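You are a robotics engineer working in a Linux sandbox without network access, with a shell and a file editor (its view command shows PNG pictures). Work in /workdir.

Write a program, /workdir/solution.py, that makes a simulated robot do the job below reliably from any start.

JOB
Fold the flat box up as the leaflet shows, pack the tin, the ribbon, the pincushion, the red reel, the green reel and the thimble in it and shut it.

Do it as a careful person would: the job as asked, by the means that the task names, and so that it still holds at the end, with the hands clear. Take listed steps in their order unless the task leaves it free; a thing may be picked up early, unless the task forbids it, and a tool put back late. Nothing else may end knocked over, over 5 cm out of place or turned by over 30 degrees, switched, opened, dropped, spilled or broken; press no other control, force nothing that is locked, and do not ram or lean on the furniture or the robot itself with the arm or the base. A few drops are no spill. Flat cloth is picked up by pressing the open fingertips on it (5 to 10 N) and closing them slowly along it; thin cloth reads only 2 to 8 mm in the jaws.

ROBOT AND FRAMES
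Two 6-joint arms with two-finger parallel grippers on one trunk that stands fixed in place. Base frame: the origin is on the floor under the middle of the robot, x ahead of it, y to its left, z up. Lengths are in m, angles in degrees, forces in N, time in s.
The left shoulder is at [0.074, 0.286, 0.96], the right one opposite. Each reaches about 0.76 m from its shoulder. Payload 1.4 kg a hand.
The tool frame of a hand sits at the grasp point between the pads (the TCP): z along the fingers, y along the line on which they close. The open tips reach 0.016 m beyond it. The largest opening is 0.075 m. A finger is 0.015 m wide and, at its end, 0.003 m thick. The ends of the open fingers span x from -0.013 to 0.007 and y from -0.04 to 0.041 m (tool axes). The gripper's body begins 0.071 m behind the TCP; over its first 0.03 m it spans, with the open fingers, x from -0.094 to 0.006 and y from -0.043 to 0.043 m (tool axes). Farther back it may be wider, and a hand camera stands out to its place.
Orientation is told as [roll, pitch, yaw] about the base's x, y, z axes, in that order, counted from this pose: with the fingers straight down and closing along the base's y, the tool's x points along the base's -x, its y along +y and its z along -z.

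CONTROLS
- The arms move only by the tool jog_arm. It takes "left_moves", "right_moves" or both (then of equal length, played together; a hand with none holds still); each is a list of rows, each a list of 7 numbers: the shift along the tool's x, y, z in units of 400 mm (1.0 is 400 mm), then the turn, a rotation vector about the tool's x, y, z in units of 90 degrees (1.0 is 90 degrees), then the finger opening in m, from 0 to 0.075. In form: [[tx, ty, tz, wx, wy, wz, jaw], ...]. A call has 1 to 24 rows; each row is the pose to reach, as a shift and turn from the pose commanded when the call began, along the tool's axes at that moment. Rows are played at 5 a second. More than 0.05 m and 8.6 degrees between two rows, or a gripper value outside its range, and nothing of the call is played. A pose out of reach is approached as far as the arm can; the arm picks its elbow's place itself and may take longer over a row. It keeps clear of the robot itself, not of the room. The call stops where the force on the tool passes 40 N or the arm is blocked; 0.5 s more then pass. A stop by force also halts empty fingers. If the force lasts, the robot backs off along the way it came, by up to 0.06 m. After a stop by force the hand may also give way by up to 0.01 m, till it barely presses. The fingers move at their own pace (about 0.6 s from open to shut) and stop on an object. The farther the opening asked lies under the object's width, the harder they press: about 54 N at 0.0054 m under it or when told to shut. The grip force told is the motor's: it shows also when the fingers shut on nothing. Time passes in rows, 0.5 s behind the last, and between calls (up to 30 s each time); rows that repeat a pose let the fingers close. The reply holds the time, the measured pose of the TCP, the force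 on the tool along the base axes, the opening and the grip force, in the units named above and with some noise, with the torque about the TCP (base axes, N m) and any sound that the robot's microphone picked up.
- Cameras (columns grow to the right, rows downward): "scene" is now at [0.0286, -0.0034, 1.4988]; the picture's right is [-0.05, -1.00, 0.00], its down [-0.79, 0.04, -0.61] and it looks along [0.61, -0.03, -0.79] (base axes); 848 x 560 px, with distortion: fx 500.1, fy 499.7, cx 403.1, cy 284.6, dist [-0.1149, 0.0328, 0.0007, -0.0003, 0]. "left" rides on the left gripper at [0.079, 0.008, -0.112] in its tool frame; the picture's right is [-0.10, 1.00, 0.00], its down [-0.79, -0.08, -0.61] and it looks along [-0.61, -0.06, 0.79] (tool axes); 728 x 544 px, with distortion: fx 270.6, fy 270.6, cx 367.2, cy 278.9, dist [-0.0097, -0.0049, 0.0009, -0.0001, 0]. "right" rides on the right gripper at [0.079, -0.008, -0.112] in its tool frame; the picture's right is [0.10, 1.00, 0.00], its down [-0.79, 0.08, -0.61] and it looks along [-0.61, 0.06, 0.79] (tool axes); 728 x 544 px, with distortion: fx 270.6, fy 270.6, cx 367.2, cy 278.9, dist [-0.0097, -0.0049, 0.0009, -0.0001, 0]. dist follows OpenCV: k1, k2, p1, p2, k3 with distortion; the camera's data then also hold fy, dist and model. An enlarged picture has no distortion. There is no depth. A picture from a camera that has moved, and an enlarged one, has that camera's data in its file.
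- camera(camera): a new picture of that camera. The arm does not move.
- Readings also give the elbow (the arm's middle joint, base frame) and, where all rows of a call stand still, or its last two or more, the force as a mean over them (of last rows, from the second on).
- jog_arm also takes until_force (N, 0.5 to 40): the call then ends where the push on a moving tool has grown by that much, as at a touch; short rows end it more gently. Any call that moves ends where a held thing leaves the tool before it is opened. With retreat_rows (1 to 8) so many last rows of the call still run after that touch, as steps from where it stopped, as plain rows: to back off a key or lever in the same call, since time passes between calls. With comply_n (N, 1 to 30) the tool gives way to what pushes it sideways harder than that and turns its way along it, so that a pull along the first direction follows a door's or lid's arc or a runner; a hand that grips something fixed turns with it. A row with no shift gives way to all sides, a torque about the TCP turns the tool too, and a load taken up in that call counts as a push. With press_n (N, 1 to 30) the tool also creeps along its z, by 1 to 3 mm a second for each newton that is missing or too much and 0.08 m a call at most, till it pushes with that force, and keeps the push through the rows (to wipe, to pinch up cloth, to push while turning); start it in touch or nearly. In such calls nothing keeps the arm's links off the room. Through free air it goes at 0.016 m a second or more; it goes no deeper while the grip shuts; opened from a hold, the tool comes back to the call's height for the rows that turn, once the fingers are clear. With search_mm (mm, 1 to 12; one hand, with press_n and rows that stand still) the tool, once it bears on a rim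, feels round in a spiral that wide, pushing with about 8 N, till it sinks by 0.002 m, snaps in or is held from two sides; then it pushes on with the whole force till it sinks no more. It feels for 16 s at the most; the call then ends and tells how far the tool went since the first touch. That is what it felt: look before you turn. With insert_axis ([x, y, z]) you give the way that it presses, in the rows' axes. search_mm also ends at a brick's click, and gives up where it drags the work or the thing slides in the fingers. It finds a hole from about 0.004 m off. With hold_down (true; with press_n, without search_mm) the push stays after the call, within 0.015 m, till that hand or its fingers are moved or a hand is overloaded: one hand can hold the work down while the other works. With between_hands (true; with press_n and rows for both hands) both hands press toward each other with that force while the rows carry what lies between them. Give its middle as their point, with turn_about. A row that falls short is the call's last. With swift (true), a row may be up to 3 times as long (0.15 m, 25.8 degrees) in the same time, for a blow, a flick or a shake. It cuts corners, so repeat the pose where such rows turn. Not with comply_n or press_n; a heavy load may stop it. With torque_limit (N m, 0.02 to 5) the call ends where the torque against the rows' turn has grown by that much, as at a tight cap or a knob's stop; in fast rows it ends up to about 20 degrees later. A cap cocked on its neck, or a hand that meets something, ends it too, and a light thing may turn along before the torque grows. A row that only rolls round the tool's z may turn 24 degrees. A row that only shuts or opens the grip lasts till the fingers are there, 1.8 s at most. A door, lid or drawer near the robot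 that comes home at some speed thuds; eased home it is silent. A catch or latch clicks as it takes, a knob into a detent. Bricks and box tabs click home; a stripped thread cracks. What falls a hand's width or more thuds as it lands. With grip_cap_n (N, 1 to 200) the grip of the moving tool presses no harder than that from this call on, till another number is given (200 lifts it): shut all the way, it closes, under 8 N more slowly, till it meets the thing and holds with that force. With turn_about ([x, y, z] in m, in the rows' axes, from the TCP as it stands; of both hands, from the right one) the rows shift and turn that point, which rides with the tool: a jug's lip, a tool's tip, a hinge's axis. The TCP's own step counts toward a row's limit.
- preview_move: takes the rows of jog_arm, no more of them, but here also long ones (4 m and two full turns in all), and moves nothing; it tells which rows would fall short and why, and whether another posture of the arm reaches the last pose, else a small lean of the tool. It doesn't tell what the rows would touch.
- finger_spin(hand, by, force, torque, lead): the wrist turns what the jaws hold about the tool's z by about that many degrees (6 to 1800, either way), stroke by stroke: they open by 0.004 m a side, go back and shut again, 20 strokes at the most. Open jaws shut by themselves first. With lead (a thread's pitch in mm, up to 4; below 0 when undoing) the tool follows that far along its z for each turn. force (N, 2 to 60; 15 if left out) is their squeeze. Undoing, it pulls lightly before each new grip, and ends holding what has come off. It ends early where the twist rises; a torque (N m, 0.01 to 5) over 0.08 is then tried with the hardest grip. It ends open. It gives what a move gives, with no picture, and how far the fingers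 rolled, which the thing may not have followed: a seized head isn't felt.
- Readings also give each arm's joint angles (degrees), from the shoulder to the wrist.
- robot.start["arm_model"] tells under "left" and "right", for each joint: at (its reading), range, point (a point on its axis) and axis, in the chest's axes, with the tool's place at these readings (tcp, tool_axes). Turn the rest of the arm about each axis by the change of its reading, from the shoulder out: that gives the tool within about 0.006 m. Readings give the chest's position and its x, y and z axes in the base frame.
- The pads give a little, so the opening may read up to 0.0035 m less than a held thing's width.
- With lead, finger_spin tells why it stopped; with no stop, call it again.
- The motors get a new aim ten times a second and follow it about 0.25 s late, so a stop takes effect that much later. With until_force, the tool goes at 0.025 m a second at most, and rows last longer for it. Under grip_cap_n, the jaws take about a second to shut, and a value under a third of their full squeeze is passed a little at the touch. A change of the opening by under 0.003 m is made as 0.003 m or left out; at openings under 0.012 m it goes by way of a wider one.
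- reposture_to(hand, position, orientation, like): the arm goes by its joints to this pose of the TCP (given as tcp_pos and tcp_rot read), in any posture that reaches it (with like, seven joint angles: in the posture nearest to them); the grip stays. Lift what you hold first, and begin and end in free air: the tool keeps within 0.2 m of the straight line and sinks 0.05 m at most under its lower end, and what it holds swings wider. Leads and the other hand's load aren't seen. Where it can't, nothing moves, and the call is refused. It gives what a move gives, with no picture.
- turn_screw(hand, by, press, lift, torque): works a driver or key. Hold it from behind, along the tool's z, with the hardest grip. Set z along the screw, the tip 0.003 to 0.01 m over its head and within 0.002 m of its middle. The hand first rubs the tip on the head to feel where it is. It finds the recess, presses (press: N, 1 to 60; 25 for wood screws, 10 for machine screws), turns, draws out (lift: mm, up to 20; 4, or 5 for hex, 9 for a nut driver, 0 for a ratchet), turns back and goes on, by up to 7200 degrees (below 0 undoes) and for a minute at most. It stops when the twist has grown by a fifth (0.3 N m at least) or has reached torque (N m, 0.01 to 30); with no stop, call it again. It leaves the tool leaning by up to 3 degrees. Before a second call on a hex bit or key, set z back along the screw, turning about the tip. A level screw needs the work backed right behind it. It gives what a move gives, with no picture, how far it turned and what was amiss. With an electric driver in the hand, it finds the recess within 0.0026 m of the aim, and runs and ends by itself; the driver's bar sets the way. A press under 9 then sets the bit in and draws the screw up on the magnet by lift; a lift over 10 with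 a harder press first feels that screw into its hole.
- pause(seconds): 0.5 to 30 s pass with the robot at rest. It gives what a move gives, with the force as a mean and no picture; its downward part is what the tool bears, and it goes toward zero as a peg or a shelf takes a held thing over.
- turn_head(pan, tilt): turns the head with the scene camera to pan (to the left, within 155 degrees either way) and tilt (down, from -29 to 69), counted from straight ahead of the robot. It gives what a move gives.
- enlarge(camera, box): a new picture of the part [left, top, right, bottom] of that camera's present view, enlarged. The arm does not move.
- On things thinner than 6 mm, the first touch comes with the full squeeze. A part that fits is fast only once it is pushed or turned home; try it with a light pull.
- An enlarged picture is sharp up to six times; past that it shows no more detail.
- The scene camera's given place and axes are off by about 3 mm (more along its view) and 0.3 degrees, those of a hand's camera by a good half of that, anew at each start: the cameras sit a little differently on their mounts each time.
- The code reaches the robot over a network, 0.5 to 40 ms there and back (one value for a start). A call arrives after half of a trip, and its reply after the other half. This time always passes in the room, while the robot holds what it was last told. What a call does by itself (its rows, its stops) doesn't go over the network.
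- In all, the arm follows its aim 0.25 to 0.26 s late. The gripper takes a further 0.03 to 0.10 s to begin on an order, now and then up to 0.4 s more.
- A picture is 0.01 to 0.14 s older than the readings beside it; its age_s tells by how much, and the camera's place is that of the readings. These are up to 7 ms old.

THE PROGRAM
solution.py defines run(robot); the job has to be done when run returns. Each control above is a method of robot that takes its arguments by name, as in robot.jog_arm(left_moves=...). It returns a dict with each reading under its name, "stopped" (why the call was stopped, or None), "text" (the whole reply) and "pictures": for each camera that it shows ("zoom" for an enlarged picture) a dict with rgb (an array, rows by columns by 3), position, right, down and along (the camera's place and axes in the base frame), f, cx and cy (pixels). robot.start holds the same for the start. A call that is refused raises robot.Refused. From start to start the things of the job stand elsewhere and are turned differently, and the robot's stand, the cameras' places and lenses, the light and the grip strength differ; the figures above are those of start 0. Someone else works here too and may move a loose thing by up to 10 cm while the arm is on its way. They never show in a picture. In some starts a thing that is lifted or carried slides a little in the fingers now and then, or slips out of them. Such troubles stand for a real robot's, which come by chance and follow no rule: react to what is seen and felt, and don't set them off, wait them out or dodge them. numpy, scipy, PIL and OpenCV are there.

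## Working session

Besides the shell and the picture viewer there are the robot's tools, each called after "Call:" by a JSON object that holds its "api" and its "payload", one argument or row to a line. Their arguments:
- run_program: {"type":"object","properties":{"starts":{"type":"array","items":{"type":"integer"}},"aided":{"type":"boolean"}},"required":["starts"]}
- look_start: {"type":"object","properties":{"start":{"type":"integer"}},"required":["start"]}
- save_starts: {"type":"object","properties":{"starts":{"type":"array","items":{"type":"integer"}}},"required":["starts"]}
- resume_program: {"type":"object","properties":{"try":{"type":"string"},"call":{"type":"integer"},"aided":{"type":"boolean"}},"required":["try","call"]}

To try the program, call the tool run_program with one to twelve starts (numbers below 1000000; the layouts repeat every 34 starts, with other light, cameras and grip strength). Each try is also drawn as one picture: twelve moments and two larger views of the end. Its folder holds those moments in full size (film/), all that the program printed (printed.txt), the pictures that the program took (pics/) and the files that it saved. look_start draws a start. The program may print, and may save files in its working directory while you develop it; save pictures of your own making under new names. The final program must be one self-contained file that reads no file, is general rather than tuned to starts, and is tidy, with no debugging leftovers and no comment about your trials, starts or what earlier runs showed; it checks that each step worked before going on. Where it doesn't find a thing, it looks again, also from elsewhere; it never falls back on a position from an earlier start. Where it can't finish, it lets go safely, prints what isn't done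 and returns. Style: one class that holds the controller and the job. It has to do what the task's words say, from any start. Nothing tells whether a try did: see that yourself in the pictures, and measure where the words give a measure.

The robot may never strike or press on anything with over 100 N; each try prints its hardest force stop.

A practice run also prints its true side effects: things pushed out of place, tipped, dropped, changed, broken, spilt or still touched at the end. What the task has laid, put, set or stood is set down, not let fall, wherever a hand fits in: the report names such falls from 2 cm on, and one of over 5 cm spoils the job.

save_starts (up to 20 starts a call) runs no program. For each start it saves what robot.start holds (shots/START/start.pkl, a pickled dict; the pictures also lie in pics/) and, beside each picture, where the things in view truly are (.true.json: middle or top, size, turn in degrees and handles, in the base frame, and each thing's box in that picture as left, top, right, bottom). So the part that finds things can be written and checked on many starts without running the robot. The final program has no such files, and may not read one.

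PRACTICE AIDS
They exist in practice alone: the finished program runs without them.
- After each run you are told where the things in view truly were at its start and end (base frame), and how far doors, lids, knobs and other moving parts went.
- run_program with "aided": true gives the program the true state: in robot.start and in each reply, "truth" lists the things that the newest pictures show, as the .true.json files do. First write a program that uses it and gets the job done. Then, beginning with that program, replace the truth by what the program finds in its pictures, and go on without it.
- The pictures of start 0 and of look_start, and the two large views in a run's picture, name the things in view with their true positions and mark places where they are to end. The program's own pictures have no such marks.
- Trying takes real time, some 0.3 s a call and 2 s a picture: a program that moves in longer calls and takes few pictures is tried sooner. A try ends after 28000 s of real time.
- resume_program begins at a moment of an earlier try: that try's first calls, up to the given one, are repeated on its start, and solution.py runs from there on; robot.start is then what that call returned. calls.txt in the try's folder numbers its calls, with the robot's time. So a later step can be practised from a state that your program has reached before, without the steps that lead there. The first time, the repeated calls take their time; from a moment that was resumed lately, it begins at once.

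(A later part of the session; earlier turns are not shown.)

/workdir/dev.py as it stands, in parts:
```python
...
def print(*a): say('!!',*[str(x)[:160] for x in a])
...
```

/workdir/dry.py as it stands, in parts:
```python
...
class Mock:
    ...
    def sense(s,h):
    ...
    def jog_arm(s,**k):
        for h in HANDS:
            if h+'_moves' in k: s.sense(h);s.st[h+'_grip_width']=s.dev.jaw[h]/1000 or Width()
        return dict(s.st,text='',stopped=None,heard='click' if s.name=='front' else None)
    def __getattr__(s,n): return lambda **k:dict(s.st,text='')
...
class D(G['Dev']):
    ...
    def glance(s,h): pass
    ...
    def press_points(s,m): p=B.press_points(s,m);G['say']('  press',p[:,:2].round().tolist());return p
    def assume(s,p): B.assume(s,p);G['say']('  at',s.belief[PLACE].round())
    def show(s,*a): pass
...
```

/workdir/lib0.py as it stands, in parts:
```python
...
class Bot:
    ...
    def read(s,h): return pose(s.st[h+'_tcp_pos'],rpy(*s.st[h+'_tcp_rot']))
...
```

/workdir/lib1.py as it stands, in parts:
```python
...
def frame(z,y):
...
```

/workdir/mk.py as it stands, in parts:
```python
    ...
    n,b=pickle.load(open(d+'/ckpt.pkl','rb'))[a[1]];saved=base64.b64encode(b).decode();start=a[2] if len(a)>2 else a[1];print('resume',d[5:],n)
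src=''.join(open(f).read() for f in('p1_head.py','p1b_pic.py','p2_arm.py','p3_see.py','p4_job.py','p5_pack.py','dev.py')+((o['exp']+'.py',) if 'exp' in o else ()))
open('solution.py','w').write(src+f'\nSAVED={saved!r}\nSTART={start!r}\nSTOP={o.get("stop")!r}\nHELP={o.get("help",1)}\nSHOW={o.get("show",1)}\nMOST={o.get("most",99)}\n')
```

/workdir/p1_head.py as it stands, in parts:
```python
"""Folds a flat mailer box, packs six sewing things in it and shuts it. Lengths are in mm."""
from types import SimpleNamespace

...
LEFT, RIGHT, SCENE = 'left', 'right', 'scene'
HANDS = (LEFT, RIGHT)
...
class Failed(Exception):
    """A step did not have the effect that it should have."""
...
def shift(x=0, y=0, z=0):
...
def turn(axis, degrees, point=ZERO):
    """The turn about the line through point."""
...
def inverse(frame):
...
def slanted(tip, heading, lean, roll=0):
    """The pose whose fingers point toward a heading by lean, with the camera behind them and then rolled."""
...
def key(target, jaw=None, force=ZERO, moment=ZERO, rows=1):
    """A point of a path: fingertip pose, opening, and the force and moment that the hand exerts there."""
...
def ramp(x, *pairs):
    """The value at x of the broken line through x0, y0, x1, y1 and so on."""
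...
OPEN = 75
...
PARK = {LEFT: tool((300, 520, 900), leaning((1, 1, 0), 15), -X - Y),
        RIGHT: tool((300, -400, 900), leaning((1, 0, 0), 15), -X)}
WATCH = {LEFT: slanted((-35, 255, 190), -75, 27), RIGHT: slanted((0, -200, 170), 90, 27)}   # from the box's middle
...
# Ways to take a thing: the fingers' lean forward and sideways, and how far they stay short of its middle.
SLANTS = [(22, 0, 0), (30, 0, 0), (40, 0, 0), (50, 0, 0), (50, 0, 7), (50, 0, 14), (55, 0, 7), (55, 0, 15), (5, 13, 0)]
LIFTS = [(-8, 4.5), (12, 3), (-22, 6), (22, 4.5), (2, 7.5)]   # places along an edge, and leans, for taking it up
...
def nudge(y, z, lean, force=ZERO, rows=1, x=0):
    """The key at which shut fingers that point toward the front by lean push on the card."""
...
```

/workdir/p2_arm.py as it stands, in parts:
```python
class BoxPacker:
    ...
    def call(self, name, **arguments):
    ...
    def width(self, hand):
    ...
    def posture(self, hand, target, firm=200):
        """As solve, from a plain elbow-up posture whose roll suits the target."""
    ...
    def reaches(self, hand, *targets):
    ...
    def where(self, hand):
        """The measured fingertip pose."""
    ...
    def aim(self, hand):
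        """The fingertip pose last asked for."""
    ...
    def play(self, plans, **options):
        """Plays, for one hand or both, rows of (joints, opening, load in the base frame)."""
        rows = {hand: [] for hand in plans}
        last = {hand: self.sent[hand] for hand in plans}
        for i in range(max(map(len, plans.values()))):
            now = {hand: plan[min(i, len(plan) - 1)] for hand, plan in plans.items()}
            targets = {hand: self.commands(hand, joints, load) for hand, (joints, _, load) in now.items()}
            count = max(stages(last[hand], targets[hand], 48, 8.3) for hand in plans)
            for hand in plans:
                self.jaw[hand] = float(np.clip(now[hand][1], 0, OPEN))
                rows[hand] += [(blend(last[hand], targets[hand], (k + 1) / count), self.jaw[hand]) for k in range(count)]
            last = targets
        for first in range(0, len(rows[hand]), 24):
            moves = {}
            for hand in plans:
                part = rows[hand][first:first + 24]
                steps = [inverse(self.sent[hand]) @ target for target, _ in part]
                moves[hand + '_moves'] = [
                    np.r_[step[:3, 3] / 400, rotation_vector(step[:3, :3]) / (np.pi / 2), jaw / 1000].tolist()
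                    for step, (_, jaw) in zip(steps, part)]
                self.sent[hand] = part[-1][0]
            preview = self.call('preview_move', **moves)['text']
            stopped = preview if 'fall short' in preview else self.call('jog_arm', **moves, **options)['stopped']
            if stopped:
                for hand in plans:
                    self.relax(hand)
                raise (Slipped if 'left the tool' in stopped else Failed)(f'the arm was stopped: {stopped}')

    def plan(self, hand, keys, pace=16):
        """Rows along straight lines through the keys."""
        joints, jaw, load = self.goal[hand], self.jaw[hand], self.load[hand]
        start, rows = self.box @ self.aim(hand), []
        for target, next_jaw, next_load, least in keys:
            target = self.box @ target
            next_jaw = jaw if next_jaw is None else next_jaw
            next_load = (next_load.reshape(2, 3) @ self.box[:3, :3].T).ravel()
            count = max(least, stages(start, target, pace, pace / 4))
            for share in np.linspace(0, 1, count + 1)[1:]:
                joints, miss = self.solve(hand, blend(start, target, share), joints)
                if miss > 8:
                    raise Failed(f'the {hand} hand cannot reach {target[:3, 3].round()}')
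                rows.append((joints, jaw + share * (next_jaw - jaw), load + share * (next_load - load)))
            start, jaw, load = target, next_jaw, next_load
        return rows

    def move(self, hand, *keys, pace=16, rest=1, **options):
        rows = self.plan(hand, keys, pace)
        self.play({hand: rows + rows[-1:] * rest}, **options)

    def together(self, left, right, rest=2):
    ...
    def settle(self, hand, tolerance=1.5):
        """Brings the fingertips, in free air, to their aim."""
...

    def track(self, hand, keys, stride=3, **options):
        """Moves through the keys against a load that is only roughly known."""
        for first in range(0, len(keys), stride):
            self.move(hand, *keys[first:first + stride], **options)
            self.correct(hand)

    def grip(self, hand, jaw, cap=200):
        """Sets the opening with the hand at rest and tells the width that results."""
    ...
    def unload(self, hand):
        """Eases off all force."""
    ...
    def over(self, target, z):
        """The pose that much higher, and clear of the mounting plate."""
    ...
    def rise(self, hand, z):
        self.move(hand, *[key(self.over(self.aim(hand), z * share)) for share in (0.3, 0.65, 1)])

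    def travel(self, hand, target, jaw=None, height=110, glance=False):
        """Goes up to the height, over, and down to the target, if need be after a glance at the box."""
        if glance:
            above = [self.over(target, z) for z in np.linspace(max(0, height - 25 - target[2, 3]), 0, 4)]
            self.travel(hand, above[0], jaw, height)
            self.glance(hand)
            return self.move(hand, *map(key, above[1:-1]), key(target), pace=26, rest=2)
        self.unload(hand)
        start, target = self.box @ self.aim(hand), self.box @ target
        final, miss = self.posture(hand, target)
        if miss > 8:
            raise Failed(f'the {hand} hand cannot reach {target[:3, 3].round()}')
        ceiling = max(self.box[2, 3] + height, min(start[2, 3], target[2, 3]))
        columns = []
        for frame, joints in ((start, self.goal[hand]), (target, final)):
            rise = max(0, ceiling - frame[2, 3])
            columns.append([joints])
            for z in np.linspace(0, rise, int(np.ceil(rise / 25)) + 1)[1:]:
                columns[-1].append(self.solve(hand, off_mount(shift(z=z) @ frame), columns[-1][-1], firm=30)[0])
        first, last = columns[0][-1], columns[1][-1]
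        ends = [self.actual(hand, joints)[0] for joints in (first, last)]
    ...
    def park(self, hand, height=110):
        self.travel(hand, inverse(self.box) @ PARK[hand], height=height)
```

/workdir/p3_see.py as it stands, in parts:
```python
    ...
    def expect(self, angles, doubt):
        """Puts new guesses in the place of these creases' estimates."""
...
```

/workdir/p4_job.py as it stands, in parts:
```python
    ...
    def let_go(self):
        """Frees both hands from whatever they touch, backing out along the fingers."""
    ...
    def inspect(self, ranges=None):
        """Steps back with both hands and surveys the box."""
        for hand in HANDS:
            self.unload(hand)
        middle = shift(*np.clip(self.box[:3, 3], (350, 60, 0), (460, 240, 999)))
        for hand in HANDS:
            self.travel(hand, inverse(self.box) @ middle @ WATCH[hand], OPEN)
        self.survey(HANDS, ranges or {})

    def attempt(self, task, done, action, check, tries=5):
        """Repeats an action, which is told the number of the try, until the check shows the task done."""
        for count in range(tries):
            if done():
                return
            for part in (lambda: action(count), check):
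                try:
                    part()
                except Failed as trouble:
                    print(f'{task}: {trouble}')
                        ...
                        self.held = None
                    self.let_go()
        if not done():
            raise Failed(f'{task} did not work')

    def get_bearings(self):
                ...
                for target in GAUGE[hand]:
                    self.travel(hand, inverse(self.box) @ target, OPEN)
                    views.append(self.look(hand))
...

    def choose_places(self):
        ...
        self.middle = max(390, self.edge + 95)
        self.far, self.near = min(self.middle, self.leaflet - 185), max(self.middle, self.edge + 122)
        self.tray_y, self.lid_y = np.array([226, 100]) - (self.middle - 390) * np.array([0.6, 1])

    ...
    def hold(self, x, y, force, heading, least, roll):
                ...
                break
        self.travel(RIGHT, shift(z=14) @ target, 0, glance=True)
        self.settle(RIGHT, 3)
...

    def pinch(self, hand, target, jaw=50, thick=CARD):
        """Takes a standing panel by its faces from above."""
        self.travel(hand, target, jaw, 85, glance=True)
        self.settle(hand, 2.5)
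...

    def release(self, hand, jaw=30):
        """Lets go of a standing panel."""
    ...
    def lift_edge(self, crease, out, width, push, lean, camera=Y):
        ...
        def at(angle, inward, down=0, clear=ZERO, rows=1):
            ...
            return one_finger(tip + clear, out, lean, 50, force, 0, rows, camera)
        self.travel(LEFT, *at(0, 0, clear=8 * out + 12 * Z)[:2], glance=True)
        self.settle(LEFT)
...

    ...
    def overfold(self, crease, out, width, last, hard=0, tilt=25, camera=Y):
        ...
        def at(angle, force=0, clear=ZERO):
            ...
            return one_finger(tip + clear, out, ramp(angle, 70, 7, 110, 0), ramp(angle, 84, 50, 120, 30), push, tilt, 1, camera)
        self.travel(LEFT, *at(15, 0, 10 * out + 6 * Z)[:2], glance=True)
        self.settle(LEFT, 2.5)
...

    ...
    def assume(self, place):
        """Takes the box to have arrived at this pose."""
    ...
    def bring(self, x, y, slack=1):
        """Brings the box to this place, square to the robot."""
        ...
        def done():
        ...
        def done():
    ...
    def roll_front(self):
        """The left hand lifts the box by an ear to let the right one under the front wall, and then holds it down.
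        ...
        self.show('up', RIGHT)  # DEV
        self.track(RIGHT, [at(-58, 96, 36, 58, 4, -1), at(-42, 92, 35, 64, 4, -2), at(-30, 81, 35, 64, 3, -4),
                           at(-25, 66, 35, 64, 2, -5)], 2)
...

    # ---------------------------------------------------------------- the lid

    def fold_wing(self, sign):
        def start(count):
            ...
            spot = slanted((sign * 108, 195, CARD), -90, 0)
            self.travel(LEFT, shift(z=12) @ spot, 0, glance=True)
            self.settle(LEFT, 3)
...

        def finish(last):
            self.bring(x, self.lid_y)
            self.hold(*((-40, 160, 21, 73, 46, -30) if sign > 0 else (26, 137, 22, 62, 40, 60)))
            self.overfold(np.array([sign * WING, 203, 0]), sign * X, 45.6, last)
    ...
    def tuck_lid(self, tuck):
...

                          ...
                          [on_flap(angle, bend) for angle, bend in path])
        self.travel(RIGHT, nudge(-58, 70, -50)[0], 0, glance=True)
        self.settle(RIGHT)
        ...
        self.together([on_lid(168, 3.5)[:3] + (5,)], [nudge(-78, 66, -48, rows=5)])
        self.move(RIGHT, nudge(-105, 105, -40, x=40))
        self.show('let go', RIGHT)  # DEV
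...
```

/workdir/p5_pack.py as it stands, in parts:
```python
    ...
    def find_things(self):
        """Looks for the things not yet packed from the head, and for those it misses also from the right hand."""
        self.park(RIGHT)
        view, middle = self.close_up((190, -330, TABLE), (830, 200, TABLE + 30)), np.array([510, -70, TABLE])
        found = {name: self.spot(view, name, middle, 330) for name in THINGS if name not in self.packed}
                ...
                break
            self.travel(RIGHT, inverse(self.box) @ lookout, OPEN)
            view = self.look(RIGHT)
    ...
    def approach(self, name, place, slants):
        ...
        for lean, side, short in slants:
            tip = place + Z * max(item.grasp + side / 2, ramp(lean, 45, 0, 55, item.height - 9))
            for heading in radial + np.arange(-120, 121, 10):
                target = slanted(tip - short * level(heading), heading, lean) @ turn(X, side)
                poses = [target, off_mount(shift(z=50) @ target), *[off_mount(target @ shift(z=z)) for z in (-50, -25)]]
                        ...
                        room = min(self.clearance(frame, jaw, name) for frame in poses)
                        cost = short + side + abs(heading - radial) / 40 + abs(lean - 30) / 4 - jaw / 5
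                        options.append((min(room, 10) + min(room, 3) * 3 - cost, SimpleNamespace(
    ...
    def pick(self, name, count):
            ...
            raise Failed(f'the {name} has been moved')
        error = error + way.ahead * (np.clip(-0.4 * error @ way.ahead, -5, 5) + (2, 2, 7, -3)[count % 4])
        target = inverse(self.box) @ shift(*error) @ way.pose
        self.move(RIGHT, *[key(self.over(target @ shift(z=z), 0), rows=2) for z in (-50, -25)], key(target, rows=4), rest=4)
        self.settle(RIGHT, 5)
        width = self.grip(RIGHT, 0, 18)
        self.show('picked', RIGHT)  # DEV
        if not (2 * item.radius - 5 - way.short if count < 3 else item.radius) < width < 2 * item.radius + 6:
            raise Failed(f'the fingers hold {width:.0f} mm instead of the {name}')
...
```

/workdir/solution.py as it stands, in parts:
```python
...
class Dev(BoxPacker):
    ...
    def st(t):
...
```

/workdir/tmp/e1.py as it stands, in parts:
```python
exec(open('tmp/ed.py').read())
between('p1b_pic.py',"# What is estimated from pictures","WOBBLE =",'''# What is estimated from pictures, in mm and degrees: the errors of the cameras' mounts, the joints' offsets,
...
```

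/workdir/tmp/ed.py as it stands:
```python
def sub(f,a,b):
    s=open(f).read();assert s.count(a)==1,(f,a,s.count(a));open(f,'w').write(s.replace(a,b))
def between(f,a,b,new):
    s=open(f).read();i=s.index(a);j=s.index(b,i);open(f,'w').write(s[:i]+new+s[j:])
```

```bash
cd /workdir && cat > tmp/e2.py <<'E'
exec(open('tmp/ed.py').read())
# short jogs
sub('p2_arm.py','''            preview = self.call('preview_move', **moves)['text']
            stopped = preview if 'fall short' in preview else self.call('jog_arm', **moves, **options)['stopped']
''','''            preview, due = self.call('preview_move', **moves)['text'], self.state['clock'] + 0.2 * len(part)
            stopped = preview if 'fall short' in preview else self.call('jog_arm', **moves, **options)['stopped']
            if not stopped and self.state['clock'] < due:
                stopped = 'the move ended early'
''')
# slack
sub('p2_arm.py','''    def plan(self, hand, keys, pace=16):
        """Rows along straight lines through the keys."""''','''    def plan(self, hand, keys, pace=16, slack=8):
        """Rows along straight lines through the keys, which may be missed by slack."""''')
sub('p2_arm.py',"                if miss > 8:\n","                if miss > slack:\n")
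sub('p2_arm.py','''    def move(self, hand, *keys, pace=16, rest=1, **options):
        rows = self.plan(hand, keys, pace)
        self.play({hand: rows + rows[-1:] * rest}, **options)
''','''    def move(self, hand, *keys, pace=16, rest=1, slack=8):
        rows = self.plan(hand, keys, pace, slack)
        self.play({hand: rows + rows[-1:] * rest})
''')
sub('p2_arm.py','''    def track(self, hand, keys, stride=3, **options):''','''    def track(self, hand, keys, stride):''')
sub('p2_arm.py','''*keys[first:first + stride], **options)''','''*keys[first:first + stride])''')
sub('p2_arm.py','''for share in (0.3, 0.65, 1)])''','''for share in (0.3, 0.65, 1)], slack=25)''')
between('p2_arm.py','''    def travel(self''','''        ceiling = max''','''    def descend(self, hand, target, jaw, height=110):
        """Travels to above the target, takes a glance at the box and comes down."""
        above = [self.over(target, z) for z in np.linspace(max(0, height - 25 - target[2, 3]), 0, 4)]
        self.travel(hand, above[0], jaw, height, 25)
        self.glance(hand)
        if self.posture(hand, self.box @ target)[1] > 8:
            raise Failed(f'the {hand} hand cannot reach the box')
        self.move(hand, *map(key, above[1:-1]), key(target), pace=26, rest=2, slack=30)

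    def travel(self, hand, target, jaw=None, height=110, slack=8):
        """Goes up to the height, over, and down to the target, which may be missed by slack."""
        self.unload(hand)
        start, target = self.box @ self.aim(hand), self.box @ target
        final, miss = self.posture(hand, target)
        if miss > slack:
            raise Failed(f'the {hand} hand cannot reach {target[:3, 3].round()}')
''')
sub('p2_arm.py','''        self.travel(hand, inverse(self.box) @ PARK[hand], height=height)''','''        self.travel(hand, inverse(self.box) @ PARK[hand], None, height, 60)

    def look_from(self, hand, viewpoint):
        """Takes the open hand to about this pose of the base frame."""
        self.travel(hand, inverse(self.box) @ viewpoint, OPEN, slack=60)''')
sub('p4_job.py',"self.travel(hand, inverse(self.box) @ middle @ WATCH[hand], OPEN)","self.look_from(hand, middle @ WATCH[hand])")
sub('p4_job.py',"self.travel(hand, inverse(self.box) @ target, OPEN)","self.look_from(hand, target)")
sub('p5_pack.py',"self.travel(RIGHT, inverse(self.box) @ lookout, OPEN)","self.look_from(RIGHT, lookout)")
sub('p4_job.py',"self.travel(RIGHT, shift(z=14) @ target, 0, glance=True)","self.descend(RIGHT, shift(z=14) @ target, 0)")
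sub('p4_job.py',"self.travel(hand, target, jaw, 85, glance=True)","self.descend(hand, target, jaw, 85)")
sub('p4_job.py',"self.travel(LEFT, *at(0, 0, clear=8 * out + 12 * Z)[:2], glance=True)","self.descend(LEFT, *at(0, 0, clear=8 * out + 12 * Z)[:2])")
sub('p4_job.py',"self.travel(LEFT, *at(15, 0, 10 * out + 6 * Z)[:2], glance=True)","self.descend(LEFT, *at(15, 0, 10 * out + 6 * Z)[:2])")
sub('p4_job.py',"self.travel(LEFT, shift(z=12) @ spot, 0, glance=True)","self.descend(LEFT, shift(z=12) @ spot, 0)")
sub('p4_job.py',"self.travel(RIGHT, nudge(-58, 70, -50)[0], 0, glance=True)","self.descend(RIGHT, nudge(-58, 70, -50)[0], 0)")
# attempt: a failed check is repeated
between('p4_job.py','''    def attempt(self''','''        if not done():
            raise Failed(f'{task} did''','''    def succeeds(self, task, step, *arguments):
        """Runs a step; if it fails, says why and frees the hands."""
        try:
            step(*arguments)
            return True
        except Failed as trouble:
            print(f'{task}: {trouble}')
            if isinstance(trouble, Slipped):
                self.held = None
            self.let_go()
            return False

    def attempt(self, task, done, action, check, tries=5):
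        """Repeats an action, which is told the number of the try, until the check shows the task done."""
        for count in range(tries):
            if done():
                return
            self.succeeds(task, action, count)
            if not any(self.succeeds(task, check) for _ in range(3)):
                raise Failed(f'{task} could not be checked')
''')
# front
between('p4_job.py','''        self.track(RIGHT, [at(-58, 96''','''    # ---------------------------------------------------------------- the lid''','''        self.track(RIGHT, [at(-58, 96, 36, 58, 5, -1), at(-42, 92, 35, 64, 5, -2)], 2)
        self.settle(RIGHT, 9)
        self.track(RIGHT, [at(-30, 81, 35, 64, 3, -4), at(-25, 66, 35, 64, 2, -5)], 2)
        self.show('over', RIGHT)  # DEV
        if (self.aim(RIGHT) - self.where(RIGHT))[1, 3] > 15:
            raise Failed('the inner wall did not roll over')
        self.release(LEFT)
        self.move(LEFT, key(shift(x=40, y=140, z=110) @ self.aim(LEFT)), slack=30)
        for steps in ([at(-26, 52, 20, 62, 1, -6), at(-25, 40, 12, 56, 0, -6)], [at(-27, 28, 5, 50, 0, -5)],
                      [at(-34, 19, 0, 50, 0, -3)], [at(-37, 19, 0, 50, rows=2)]):
            with suppress(Slipped):     # the closing fingers touch the card and lose it again
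                self.track(RIGHT, steps, 2)
        self.show('down', RIGHT)  # DEV
        self.unload(RIGHT)
        self.grip(RIGHT, 0)
        self.expect({'front': 90, 'top': 75, 'inner': 105}, 3)

    def latch_front(self):
        """The squeeze of the two walls has brought the tabs into their slots; a push on top sends them home."""
        self.show('squeezed', RIGHT)  # DEV
        if not 6 < self.width(RIGHT) < 13:
            raise Failed(f'the rolled wall is {self.width(RIGHT):.0f} mm thick')
        self.grip(RIGHT, 0, 8)
        self.release(RIGHT, 30)
        for y, force in ((-60, 18), (-56, 26), (-63, 28)):
            if any('click' in sound for sound in self.sounds):
                break
            top = slanted((10, y, 57), 90, 0)
            self.descend(RIGHT, shift(z=12) @ top, 0)
            self.settle(RIGHT, 2)
            self.move(RIGHT, key(top, rows=3), key(top, force=-force * Z, rows=6), rest=3)
            self.show('pressed', RIGHT)  # DEV
            self.unload(RIGHT)
        self.latched = any('click' in sound for sound in self.sounds)

    def fold_front(self):
        def action(count):
            self.bring(self.middle, self.tray_y)
            self.sounds.clear()
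            if self.angles['front'] > 80:
                self.descend(RIGHT, slanted((0, -60, 19), 0, 15), 44, 85)
                self.grip(RIGHT, 0)
            else:
                self.roll_front()
            self.latch_front()

        def check():
            self.inspect({} if self.latched else {'front': (0, 100), 'top': (0, 100), 'inner': (0, 110)})
        self.attempt('folding the front wall', lambda: self.latched, action, check, 4)

''')
sub('p1_head.py',"from types import","from contextlib import suppress\nfrom types import")
# far things
sub('p1_head.py',"SLANTS = [(22, 0, 0), (30, 0, 0), (40, 0, 0), (50, 0, 0), (50, 0, 7), (50, 0, 14), (55, 0, 7), (55, 0, 15), (5, 13, 0)]",
 "SLANTS = [(22, 0, 0), (30, 0, 0), (40, 0, 0), (50, 0, 0), (55, 0, 0), (58, 0, 0), (55, 0, 7), (58, 0, 7), (55, 0, 14), (5, 13, 0)]")
sub('p5_pack.py','''            tip = place + Z * max(item.grasp + side / 2, ramp(lean, 45, 0, 55, item.height - 9))
            for heading in radial + np.arange(-120, 121, 10):
''','''            tip = place + Z * max(item.grasp + side / 2, ramp(lean, 45, 0, 50, 8, 55, 17, 58, 25))
            for heading in radial + np.arange(-120, 121, 10) if tip[2] - place[2] < item.height - 2 else ():
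''')
sub('p5_pack.py',"cost = short + side","cost = 2 * short + side")
sub('p5_pack.py','''        target = inverse(self.box) @ shift(*error) @ way.pose
        self.move(RIGHT, *[key(self.over(target @ shift(z=z), 0), rows=2) for z in (-50, -25)], key(target, rows=4), rest=4)
        self.settle(RIGHT, 5)
''','''        for short in range(-way.short, 30):
            target = inverse(self.box) @ shift(*error - short * way.ahead) @ way.pose
            if self.reaches(RIGHT, target):
                break
        self.move(RIGHT, *[key(self.over(target @ shift(z=z), 0), rows=2) for z in (-50, -25)], key(target, rows=4), rest=4)
        self.settle(RIGHT, 4)
''')
sub('p5_pack.py',"        error = error + way.ahead * (np.clip(-0.4 * error @ way.ahead, -5, 5) + (2, 2, 7, -3)[count % 4])\n","        error = error + way.ahead * (2, 2, 7, -3)[count % 4]\n")
sub('p5_pack.py',"(2 * item.radius - 5 - way.short if","(2 * item.radius - 5 - max(0, way.short + short) if")
sub('dry.py',"        for h in HANDS:\n            if h+'_moves' in k: s.sense(h)","        s.st['clock']+=9\n        for h in HANDS:\n            if h+'_moves' in k: s.sense(h)")
sub('dry.py',"heard='click' if s.name=='front' else None","heard='click' if s.name=='front' and s.dev.load['right'][2]<-15 else None")
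sub('dry.py',"    def assume(s,p): B.assume(s,p);","    def assume(s,p): B.assume(s,shift(float(O.get('jx',0)),float(O.get('jy',0)))@p@turn(Z,float(O.get('jr',0))));")
E
python3 tmp/e2.py && python3 mk.py && python3 dry.py 19 edge=243 leaflet=660 && python3 dry.py 0 edge=338 leaflet=780 jx=13 -q -v | grep -E '!!|FAILED|way'
```

```text
  bear   
  room   
  place  low 57 item 45 
  far    cmd 37 hands 45 low 44 
  near   cmd 35 hands 34 low 42 card 17 !! cplate 22@149r28[183  61 842]:tip_up<start
  ears   hands 21 low 28 card 57 
front FAILED folding the front wall fw1 fw2 | 2 troubles, 421 calls 5 s
!! folding the front wall: the right hand cannot reach [400. 166. 825.]
!! folding the front wall: the right hand cannot reach the box
front FAILED folding the front wall fw1 fw2 | 5 troubles, 428 calls 5 s
!! folding the far side: the left hand cannot reach the box
!! letting go: the left hand cannot reach [568. 247. 864.]
!! folding the front wall: the right hand cannot reach [456. 140. 825.]
!! folding the front wall: the right hand cannot reach [446. 140. 800.]
FAILED folding the front wall
```

```bash
cd /workdir && cat > tmp/e3.py <<'E'
exec(open('tmp/ed.py').read())
between('p4_job.py',"        for y, force in ((-60, 18)","        self.latched = any",'''        self.look_from(RIGHT, shift(*self.box[:3, 3]) @ WATCH[RIGHT])
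        for y, force in ((-60, 18), (-56, 26), (-63, 28)):
            if any('click' in sound for sound in self.sounds):
                break
            top = slanted((0, y, 57), -90, 0)
            self.descend(LEFT, shift(z=12) @ top, 0)
            self.settle(LEFT, 2)
            self.move(LEFT, key(top, rows=3), key(top, force=-force * Z, rows=6), rest=3)
            self.show('pressed')  # DEV
            self.unload(LEFT)
''')
sub('p4_job.py',"self.descend(RIGHT, slanted((0, -60, 19), 0, 15), 44, 85)","self.descend(RIGHT, slanted((-25, -60, 22), 0, 38), 44, 85)")
sub('p4_job.py',"        self.far, self.near = min(self.middle, self.leaflet - 185), max(self.middle, self.edge + 122)\n","        self.far = min(self.middle, self.leaflet - 185, max(400, self.edge + 70))\n        self.near = max(self.middle, self.edge + 122)\n")
sub('dry.py',"s.dev.load['right'][2]<-15","s.dev.load['left'][2]<-15 and s.dev.jaw['right']>70")
E
python3 tmp/e3.py && python3 mk.py && (python3 dry.py 19 edge=243 leaflet=660 > tmp/a.txt & python3 dry.py 0 edge=338 leaflet=780 jx=13 jy=-15 -q -v | grep -E '!!|FAILED|way' > tmp/b.txt; wait; cat tmp/a.txt tmp/b.txt)
```

```text
  bear   
  room   
  place  low 57 item 45 
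  far    cmd 37 hands 45 low 44 
  near   cmd 35 hands 34 low 42 card 17 !! cplate 22@149r28[183  61 842]:tip_up<start
  ears   hands 21 low 28 card 57 
  front  low 38 card 39 !! cmd 4@408:descend<latch_front hands 3@410:descend<latch_front cplate 26@404r28[203 167 866]:rise<release
  fw     cmd 40 hands 40 low 29 card 25 !! cplate 26@468r28[194  45 848]:rise<release
  nw     cmd 38 hands 32 cplate 37 low 46 card 16 
  flap   cmd 37 hands 40 cplate 39 low 29 card 23 
  back   low 47 card 31 
  pack   cplate 44 leaf 58 card 25 !! low 9@806r:pick<stow
  shut   cmd 56 low 42 !! card -33@908l:together<both
end done gr1 | 0 troubles, 936 calls 28 s
  front  !! cmd 0@442:descend<latch_front hands 4@444:descend<latch_front
  pack   !! low -1@894r:pick<stow
  shut   !! card -33@996l:together<both
   way tin [ 680. -237.] (30, 0, 0) 0 jaw 75 room 32 head 6
   way ribbon [ 442. -177.] (30, 0, 0) 0 jaw 75 room 13 head -2
   way pincushion [ 463. -255.] (30, 0, 0) 0 jaw 75 room 31 head 6
   way red reel [ 591. -191.] (30, 0, 0) 0 jaw 62 room 13 head 12
   way green reel [ 787. -256.] (58, 0, 0) 0 jaw 62 room -1 head -7
   way green reel [ 640. -200.] (58, 0, 0) 0 jaw 62 room -1 head 10
   way green reel [ 640. -200.] (30, 0, 0) 0 jaw 62 room 31 head 10
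   way thimble [ 590. -258.] (30, 0, 0) 0 jaw 50 room 34 head 5
```

```bash
cd /workdir && python3 - <<'E'
exec(open('tmp/ed.py').read())
sub('p4_job.py',"        self.look_from(RIGHT, shift(*self.box[:3, 3]) @ WATCH[RIGHT])\n        for y, force","        self.park(RIGHT)\n        for y, force")
sub('p5_pack.py',"55, 17, 58, 25))","55, 17, 58, 26))")
E
python3 mk.py help=0 most=6 && (python3 dry.py 4 edge=203 leaflet=535 jx=-13 jy=15 -q > tmp/a.txt & python3 dry.py 14 edge=183 leaflet=590 jx=13 jy=15 jr=5 -q > tmp/b.txt; wait; cat tmp/a.txt tmp/b.txt)
```

```text
  near   !! cplate 20@191r28[186  79 847]:tip_up<start
front FAILED folding the front wall fw1 fw2 | 0 troubles, 531 calls 8 s
front FAILED folding the front wall box2 box3 fw1 fw2 | 0 troubles, 549 calls 6 s
```

```bash
cd /workdir && sed -i "s/s.dev.jaw\['right'\]>70/s.dev.angles['front']>80/" dry.py && (python3 dry.py 4 edge=203 leaflet=535 jx=-13 jy=15 -q > tmp/a.txt & python3 dry.py 14 edge=183 leaflet=590 jx=13 jy=15 jr=5 -q > tmp/b.txt; wait; cat tmp/a.txt tmp/b.txt)
```

```text
  near   !! cplate 20@191r28[186  79 847]:tip_up<start
  front  !! cplate 22@434r28[187 182 845]:track<roll_front
  fw     !! cplate 7@538r34[202  80 903]:hold<finish leaf 12@502l:tip_up<start
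  nw     !! cplate 25@579r29[183  59 851]:carry<succeeds
  flap   !! cplate 29@678r35[218  47 925]:lift_edge<start
  pack   !! cplate 26@794r4[ 200 -167  894]:pick<stow
  shut   !! card -33@986l:together<both leaf -1@994r:tuck_lid<succeeds
end done rib1 | 0 troubles, 1014 calls 34 s
shut FAILED shutting the lid box2 box3 lid1 lid2 | 2 troubles, 1011 calls 28 s
!! shutting the lid: the right hand cannot reach [489.  79. 811.]
```

```bash
cd /workdir && python3 - <<'E'
exec(open('tmp/ed.py').read())
between('p4_job.py',"        self.move(RIGHT, nudge(-105, 105, -40, x=40))","        self.show('pressed', RIGHT)  # DEV\n        self.move(LEFT, key(shift(y=12",'''        self.move(RIGHT, nudge(-105, 105, -48, x=10))
        self.show('let go', RIGHT)  # DEV
        self.move(RIGHT, nudge(-47, 100, -48, x=10))
        self.settle(RIGHT, 2.5)
        self.move(RIGHT, nudge(-46, 80, -48, -2 * Z, 3, 10), nudge(-48, 55, -48, -7 * Z, 6, 10), rest=15)
''')
sub('p4_job.py',"(-40, 160, 21, 73, 46, -30) if sign","(-40, 160, 21, ramp(x, 350, 86, 390, 73), 46, -30) if sign")
E
python3 mk.py help=0 most=6 && (python3 dry.py 4 edge=203 leaflet=535 jx=-13 jy=15 -q > tmp/a.txt & python3 dry.py 14 edge=183 leaflet=590 jx=13 jy=15 jr=5 -q > tmp/b.txt; wait; cat tmp/a.txt tmp/b.txt)
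```

```text
  near   !! cplate 20@191r28[186  79 847]:tip_up<start
  front  !! cplate 22@434r28[187 182 845]:track<roll_front
  fw     !! cplate 20@496r28[194  59 858]:tip_up<start leaf 12@502l:tip_up<start
  nw     !! cplate 25@579r29[183  59 851]:carry<succeeds
  flap   !! cplate 29@678r35[218  47 925]:lift_edge<start
  pack   !! cplate 26@794r4[ 200 -167  894]:pick<stow
  shut   !! card -33@986l:together<both
end done rib1 | 0 troubles, 1014 calls 32 s
  shut   !! card -33@942l:together<both
end done box2 box3 | 0 troubles, 970 calls 27 s
```

Call:
{"api": "run_program", "payload": {
  "starts": [3,14,34,4],
  "aided": true
}}

```text
start 3: the program ran to its end; ended at 1519 s after 1548 calls; force stops 1, the hardest at 40 N; side effects: none; picture: runs/066_start3/film.png
truly, at the start (base frame, m): flat box middle [0.461, 0.24, 0.741], turned 45.0 degrees; tin middle [0.564, -0.054, 0.75], turned -175.0 degrees; flat box inside top [0.46, 0.241, 0.743], turned 45.0 degrees; ribbon middle [0.683, -0.071, 0.75], turned -20.0 degrees; pincushion middle [0.395, -0.073, 0.754], turned -77.0 degrees; red reel middle [0.31, -0.071, 0.755], turned -98.0 degrees; green reel middle [0.322, 0.054, 0.755], turned 121.0 degrees; thimble middle [0.486, -0.078, 0.751], turned -69.0 degrees; flat box left back ear middle [0.316, 0.226, 0.741], turned to 0.0 degrees (shut 90.0, open 0.0); flat box back wall middle [0.396, 0.306, 0.741], turned to -0.0 degrees (shut 90.0, open 0.0); flat box left side middle [0.381, 0.16, 0.741], turned to -0.0 degrees (shut 90.0, open 0.0); flat box left lid wing middle [0.259, 0.299, 0.741], turned to 0.0 degrees (shut 90.0, open 0.0); flat box lid middle [0.334, 0.369, 0.741], turned to -0.0 degrees (shut 90.0, open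 0.0); flat box left front ear middle [0.446, 0.095, 0.741], turned to -0.0 degrees (shut 90.0, open 0.0); flat box right back ear middle [0.476, 0.385, 0.741], turned to 0.0 degrees (shut 90.0, open 0.0); flat box front wall middle [0.527, 0.174, 0.741], turned to -0.0 degrees (shut 90.0, open 0.0)
truly, at the end (base frame, m): flat box middle [0.384, 0.106, 0.741], turned -3.0 degrees; tin middle [0.344, 0.13, 0.753], turned -114.0 degrees; flat box inside top [0.384, 0.107, 0.743], turned -3.0 degrees; ribbon middle [0.378, 0.076, 0.753], turned 41.0 degrees; pincushion middle [0.422, 0.124, 0.757], turned -28.0 degrees; red reel middle [0.335, 0.082, 0.758], turned -73.0 degrees; green reel middle [0.429, 0.072, 0.758], turned 155.0 degrees; thimble middle [0.519, -0.059, 0.751], turned -72.0 degrees; flat box lid flap middle [0.393, 0.291, 0.883], turned to 70.6 degrees (shut 90.0, open 0.0); flat box left lid wing middle [0.312, 0.248, 0.836], turned to 99.0 degrees (shut 90.0, open 0.0); flat box lid middle [0.391, 0.255, 0.82], turned to 0.2 degrees (shut 90.0, open 0.0); flat box right lid wing middle [0.469, 0.24, 0.836], turned to 99.4 degrees (shut 90.0, open 0.0); flat box back wall middle [0.388, 0.191, 0.76], turned to 43.2 degrees (shut 90.0, open 0.0); flat box left back ear middle [0.33, 0.171, 0.769], turned to 90.3 degrees (shut 90.0, open 0.0); flat box right back ear middle [0.445, 0.168, 0.769], turned to 86.1 degrees (shut 90.0, open 0.0); flat box left side middle [0.297, 0.11, 0.768], turned to 89.0 degrees (shut 90.0, open 0.0)
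truly, parts that move: flat box left back ear turns from 90 (shut) to 0 (open) degrees: 0 at the start, -65.4 to 157.8 on the way, 90.3 at the end; flat box back wall turns from 90 (shut) to 0 (open) degrees: -0 at the start, -1.3 to 90.5 on the way, 43.2 at the end; flat box left side turns from 90 (shut) to 0 (open) degrees: -0 at the start, -0 to 156.9 on the way, 89 at the end; flat box left lid wing turns from 90 (shut) to 0 (open) degrees: 0 at the start, 0 to 168.3 on the way, 99 at the end; flat box lid turns from 90 (shut) to 0 (open) degrees: -0 at the start, -0.9 to 10.7 on the way, 0.2 at the end; flat box left front ear turns from 90 (shut) to 0 (open) degrees: -0 at the start, -65.4 to 155.1 on the way, 89.6 at the end; flat box right back ear turns from 90 (shut) to 0 (open) degrees: 0 at the start, -21.5 to 148.7 on the way, 86.1 at the end; flat box front wall turns from 90 (shut) to 0 (open) degrees: -0 at the start, -5.6 to 90.5 on the way, 89.5 at the end
pack FAILED packing the thimble fw1 ?top,inn ?top,inn ?top,inn ?top,inn ?inn ?top,inn nw2 ?top,inn ?top,inn ?top,inn ?top,inn rib1 rib2 pin1 thi1 thi2 thi3 thi4 thi5 thi6 | 8 troubles, 1548 calls 1485 s

start 14: the program ran to its end; ended at 1353 s after 1387 calls; force stops 6, the hardest at 55 N; side effects: none; picture: runs/066_start14/film.png
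truly, at the start (base frame, m): flat box middle [0.336, 0.217, 0.741], turned 138.0 degrees; tin middle [0.291, -0.182, 0.75], turned -69.0 degrees; flat box inside top [0.335, 0.216, 0.743], turned 138.0 degrees; ribbon middle [0.645, -0.188, 0.75], turned -109.0 degrees; pincushion middle [0.545, -0.108, 0.754], turned -165.0 degrees; red reel middle [0.417, -0.08, 0.755], turned -58.0 degrees; green reel middle [0.419, -0.15, 0.755], turned -132.0 degrees; thimble middle [0.515, -0.219, 0.751], turned -107.0 degrees; flat box lid middle [0.214, 0.083, 0.741], turned to -0.0 degrees (shut 90.0, open 0.0); flat box left lid wing middle [0.287, 0.012, 0.741], turned to 0.0 degrees (shut 90.0, open 0.0); flat box back wall middle [0.273, 0.148, 0.741], turned to -0.0 degrees (shut 90.0, open 0.0); flat box left back ear middle [0.358, 0.073, 0.741], turned to 0.0 degrees (shut 90.0, open 0.0); flat box lid flap middle [0.158, 0.021, 0.741], turned to 0.0 degrees (shut 90.0, open 0.0); flat box right lid wing middle [0.137, 0.149, 0.741], turned to 0.0 degrees (shut 90.0, open 0.0); flat box left side middle [0.42, 0.141, 0.741], turned to -0.0 degrees (shut 90.0, open 0.0); flat box right back ear middle [0.19, 0.225, 0.741], turned to 0.0 degrees (shut 90.0, open 0.0)
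truly, at the end (base frame, m): flat box middle [0.38, 0.108, 0.741], turned -5.0 degrees; tin middle [0.291, -0.182, 0.75], turned -69.0 degrees; flat box inside top [0.38, 0.11, 0.743], turned -5.0 degrees; ribbon middle [0.645, -0.188, 0.75], turned -109.0 degrees; pincushion middle [0.545, -0.108, 0.754], turned -165.0 degrees; red reel middle [0.417, -0.08, 0.755], turned -58.0 degrees; green reel middle [0.419, -0.15, 0.755], turned -132.0 degrees; thimble middle [0.515, -0.219, 0.751], turned -107.0 degrees; flat box lid flap middle [0.397, 0.288, 0.888], turned to 68.5 degrees (shut 90.0, open 0.0); flat box left lid wing middle [0.314, 0.25, 0.839], turned to 99.4 degrees (shut 90.0, open 0.0); flat box lid middle [0.393, 0.254, 0.824], turned to 0.7 degrees (shut 90.0, open 0.0); flat box right lid wing middle [0.471, 0.235, 0.839], turned to 100.1 degrees (shut 90.0, open 0.0); flat box back wall middle [0.388, 0.193, 0.76], turned to 45.3 degrees (shut 90.0, open 0.0); flat box left back ear middle [0.329, 0.176, 0.768], turned to 90.3 degrees (shut 90.0, open 0.0); flat box right back ear middle [0.443, 0.168, 0.768], turned to 85.9 degrees (shut 90.0, open 0.0); flat box left side middle [0.294, 0.116, 0.768], turned to 90.4 degrees (shut 90.0, open 0.0)
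truly, parts that move: flat box lid turns from 90 (shut) to 0 (open) degrees: -0 at the start, -0.5 to 10.7 on the way, 0.7 at the end; flat box left lid wing turns from 90 (shut) to 0 (open) degrees: 0 at the start, 0 to 168.7 on the way, 99.4 at the end; flat box back wall turns from 90 (shut) to 0 (open) degrees: -0 at the start, -0.9 to 90.5 on the way, 45.3 at the end; flat box left back ear turns from 90 (shut) to 0 (open) degrees: 0 at the start, -66.4 to 158.6 on the way, 90.3 at the end; flat box lid flap turns from 90 (shut) to 0 (open) degrees: 0 at the start, 0 to 118.4 on the way, 68.5 at the end; flat box right lid wing turns from 90 (shut) to 0 (open) degrees: 0 at the start, 0 to 169.3 on the way, 100.1 at the end; flat box left side turns from 90 (shut) to 0 (open) degrees: -0 at the start, -0 to 157.2 on the way, 90.4 at the end; flat box right back ear turns from 90 (shut) to 0 (open) degrees: 0 at the start, -21.1 to 147.2 on the way, 85.9 at the end
pack FAILED packing the tin box2 box3 fs2 ?inn,top ?inn,top ?inn ?inn nw2 nw3 ?top ?top tin1 tin2 tin3 tin4 tin5 tin6 | 6 troubles, 1387 calls 1359 s

start 34: the program ran to its end; ended at 1337 s after 1359 calls; force stops 1, the hardest at 40 N; side effects: none; picture: runs/066_start34/film.png
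truly, at the start (base frame, m): flat box middle [0.498, 0.106, 0.741], turned 1.0 degrees; tin middle [0.68, -0.237, 0.75], turned -122.0 degrees; flat box inside top [0.498, 0.108, 0.743], turned 1.0 degrees; ribbon middle [0.442, -0.177, 0.75], turned -116.0 degrees; pincushion middle [0.463, -0.255, 0.754], turned -79.0 degrees; red reel middle [0.591, -0.191, 0.755], turned -8.0 degrees; green reel middle [0.787, -0.256, 0.755], turned 93.0 degrees; thimble middle [0.59, -0.258, 0.751], turned 76.0 degrees; flat box left front ear middle [0.386, 0.012, 0.741], turned to -0.0 degrees (shut 90.0, open 0.0); flat box left side middle [0.385, 0.105, 0.741], turned to -0.0 degrees (shut 90.0, open 0.0); flat box left back ear middle [0.384, 0.197, 0.741], turned to 0.0 degrees (shut 90.0, open 0.0); flat box front wall middle [0.499, 0.013, 0.741], turned to -0.0 degrees (shut 90.0, open 0.0); flat box wall top middle [0.5, -0.017, 0.741], turned to -0.0 degrees (shut 90.0, open 0.0); flat box inner wall middle [0.5, -0.046, 0.741], turned to -0.0 degrees (shut 90.0, open 0.0); flat box left lid wing middle [0.394, 0.289, 0.741], turned to 0.0 degrees (shut 90.0, open 0.0); flat box back wall middle [0.497, 0.2, 0.741], turned to -0.0 degrees (shut 90.0, open 0.0)
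truly, at the end (base frame, m): flat box middle [0.432, 0.059, 0.741], turned 0.0 degrees; tin middle [0.391, 0.088, 0.753], turned -36.0 degrees; flat box inside top [0.432, 0.061, 0.743], turned 0.0 degrees; ribbon middle [0.431, 0.038, 0.753], turned -24.0 degrees; pincushion middle [0.47, 0.088, 0.757], turned 5.0 degrees; red reel middle [0.383, 0.03, 0.758], turned 79.0 degrees; green reel middle [0.787, -0.256, 0.755], turned 93.0 degrees; thimble middle [0.59, -0.258, 0.751], turned 76.0 degrees; flat box lid flap middle [0.432, 0.243, 0.884], turned to 68.7 degrees (shut 90.0, open 0.0); flat box left lid wing middle [0.352, 0.197, 0.837], turned to 96.1 degrees (shut 90.0, open 0.0); flat box lid middle [0.432, 0.208, 0.821], turned to 0.3 degrees (shut 90.0, open 0.0); flat box right lid wing middle [0.511, 0.196, 0.837], turned to 98.0 degrees (shut 90.0, open 0.0); flat box back wall middle [0.432, 0.145, 0.76], turned to 44.0 degrees (shut 90.0, open 0.0); flat box left back ear middle [0.374, 0.123, 0.769], turned to 90.1 degrees (shut 90.0, open 0.0); flat box left front ear middle [0.374, -0.004, 0.769], turned to 89.6 degrees (shut 90.0, open 0.0); flat box wall top middle [0.431, -0.004, 0.795], turned to 87.0 degrees (shut 90.0, open 0.0)
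truly, parts that move: flat box left front ear turns from 90 (shut) to 0 (open) degrees: -0 at the start, -37.4 to 155.8 on the way, 89.6 at the end; flat box left side turns from 90 (shut) to 0 (open) degrees: -0 at the start, -0.1 to 149.3 on the way, 89 at the end; flat box left back ear turns from 90 (shut) to 0 (open) degrees: 0 at the start, -37.4 to 158.2 on the way, 90.1 at the end; flat box front wall turns from 90 (shut) to 0 (open) degrees: -0 at the start, -3.9 to 90.5 on the way, 89.5 at the end; flat box wall top turns from 90 (shut) to 0 (open) degrees: -0 at the start, -0.1 to 98.1 on the way, 87 at the end; flat box inner wall turns from 90 (shut) to 0 (open) degrees: -0 at the start, -0 to 106.5 on the way, 92.2 at the end; flat box left lid wing turns from 90 (shut) to 0 (open) degrees: 0 at the start, 0 to 162.5 on the way, 96.1 at the end; flat box back wall turns from 90 (shut) to 0 (open) degrees: -0 at the start, -1 to 90.5 on the way, 44 at the end
pack FAILED packing the green reel ?inn,top ?inn,top ?inn,top ?inn,top ?inn,top ?inn,top ?inn,top ?inn,top ?inn,top ?inn,top ?inn,top ?inn,top ?top pin1 ?top gr1 ?top gr2 ?top gr3 ?top gr4 ?top gr5 ?top gr6 | 7 troubles, 1359 calls 1286 s

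start 4: the program ran to its end; ended at 2134 s after 2345 calls; force stops 0; side effects: none; picture: runs/066_start4/film.png
truly, at the start (base frame, m): flat box middle [0.366, 0.056, 0.741], turned 6.0 degrees; tin middle [0.439, -0.204, 0.75], turned -148.0 degrees; flat box inside top [0.366, 0.058, 0.743], turned 6.0 degrees; ribbon middle [0.207, -0.166, 0.75], turned 111.0 degrees; pincushion middle [0.558, -0.152, 0.754], turned 159.0 degrees; red reel middle [0.635, -0.185, 0.755], turned 100.0 degrees; green reel middle [0.348, -0.22, 0.755], turned 179.0 degrees; thimble middle [0.291, -0.164, 0.751], turned 49.0 degrees; flat box left side middle [0.253, 0.044, 0.741], turned to -0.0 degrees (shut 90.0, open 0.0); flat box left front ear middle [0.264, -0.048, 0.741], turned to -0.0 degrees (shut 90.0, open 0.0); flat box left back ear middle [0.243, 0.135, 0.741], turned to 0.0 degrees (shut 90.0, open 0.0); flat box front wall middle [0.376, -0.036, 0.741], turned to -0.0 degrees (shut 90.0, open 0.0); flat box back wall middle [0.355, 0.149, 0.741], turned to -0.0 degrees (shut 90.0, open 0.0); flat box inner wall middle [0.383, -0.095, 0.741], turned to -0.0 degrees (shut 90.0, open 0.0); flat box wall top middle [0.38, -0.066, 0.741], turned to -0.0 degrees (shut 90.0, open 0.0); flat box left lid wing middle [0.244, 0.228, 0.741], turned to 0.0 degrees (shut 90.0, open 0.0)
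truly, at the end (base frame, m): flat box middle [0.347, 0.105, 0.742], turned 0.0 degrees; tin middle [0.439, -0.204, 0.75], turned -148.0 degrees; flat box inside top [0.347, 0.107, 0.743], turned 0.0 degrees; ribbon middle [0.207, -0.166, 0.75], turned 111.0 degrees; pincushion middle [0.558, -0.152, 0.754], turned 159.0 degrees; red reel middle [0.635, -0.185, 0.755], turned 100.0 degrees; green reel middle [0.348, -0.22, 0.755], turned 179.0 degrees; thimble middle [0.291, -0.164, 0.751], turned 49.0 degrees; flat box wall top middle [0.347, 0.041, 0.795], turned to 83.4 degrees (shut 90.0, open 0.0); flat box lid flap middle [0.347, 0.369, 0.742], turned to 0.2 degrees (shut 90.0, open 0.0); flat box front wall middle [0.347, 0.038, 0.768], turned to 89.5 degrees (shut 90.0, open 0.0); flat box inner wall middle [0.347, 0.045, 0.769], turned to 95.8 degrees (shut 90.0, open 0.0); flat box left front ear middle [0.29, 0.041, 0.768], turned to 89.6 degrees (shut 90.0, open 0.0); flat box lid middle [0.347, 0.286, 0.741], turned to 0.0 degrees (shut 90.0, open 0.0); flat box left lid wing middle [0.246, 0.289, 0.742], turned to 1.3 degrees (shut 90.0, open 0.0); flat box right lid wing middle [0.425, 0.289, 0.761], turned to 102.1 degrees (shut 90.0, open 0.0)
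truly, parts that move: flat box left side turns from 90 (shut) to 0 (open) degrees: -0 at the start, -0 to 146.8 on the way, 89.2 at the end; flat box left front ear turns from 90 (shut) to 0 (open) degrees: -0 at the start, -12 to 156.1 on the way, 89.6 at the end; flat box left back ear turns from 90 (shut) to 0 (open) degrees: 0 at the start, -27.9 to 157.2 on the way, 89.4 at the end; flat box front wall turns from 90 (shut) to 0 (open) degrees: -0 at the start, -4.2 to 90.5 on the way, 89.5 at the end; flat box back wall turns from 90 (shut) to 0 (open) degrees: -0 at the start, -0.9 to 13.6 on the way, -0 at the end; flat box inner wall turns from 90 (shut) to 0 (open) degrees: -0 at the start, -0 to 106.1 on the way, 95.8 at the end; flat box wall top turns from 90 (shut) to 0 (open) degrees: -0 at the start, -0.1 to 97.2 on the way, 83.4 at the end; flat box left lid wing turns from 90 (shut) to 0 (open) degrees: 0 at the start, 0 to 1.4 on the way, 1.3 at the end
nw FAILED folding the near wing ?inn,top ?inn,top ?inn,top ?inn,top ?inn,top box2 ?inn,top box3 ?top box4 ?top box5 ?top box6 ?top box7 ?top box8 ?top ?top fw2 ?top ?top box2 ?top box3 ?top box4 ?top box5 ?top box6 ?top box7 ?top box8 ?top ?top fw3 ?top ?top box2 ?top box3 ?top box4 ?top box5 ?top box2 box3 box4 box5 box6 box7 box8 ?top ?top box2 ?top box3 ?top box4 ?top box5 ?top box6 ?top box7 ?top box8 ?top ?top nw2 ?top ?top box2 ?top box3 ?top box4 ?top box5 ?top box6 ?top box7 ?top box8 ?top ?top nw3 ?top ?top box2 ?top box3 ?top box4 ?top box5 ?top box6 ?top box7 ?top box8 ?top ?top nw4 ?top ?top box2 ?top box3 ?top box4 ?top box5 ?top box6 ?top box7 ?top box8 ?top ?top nw5 ?top ?top box2 ?top box3 ?top box4 ?top box5 ?top box6 ?top box7 ?top box8 ?top ?top nw6 | 87 troubles, 2345 calls 1761 s
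```

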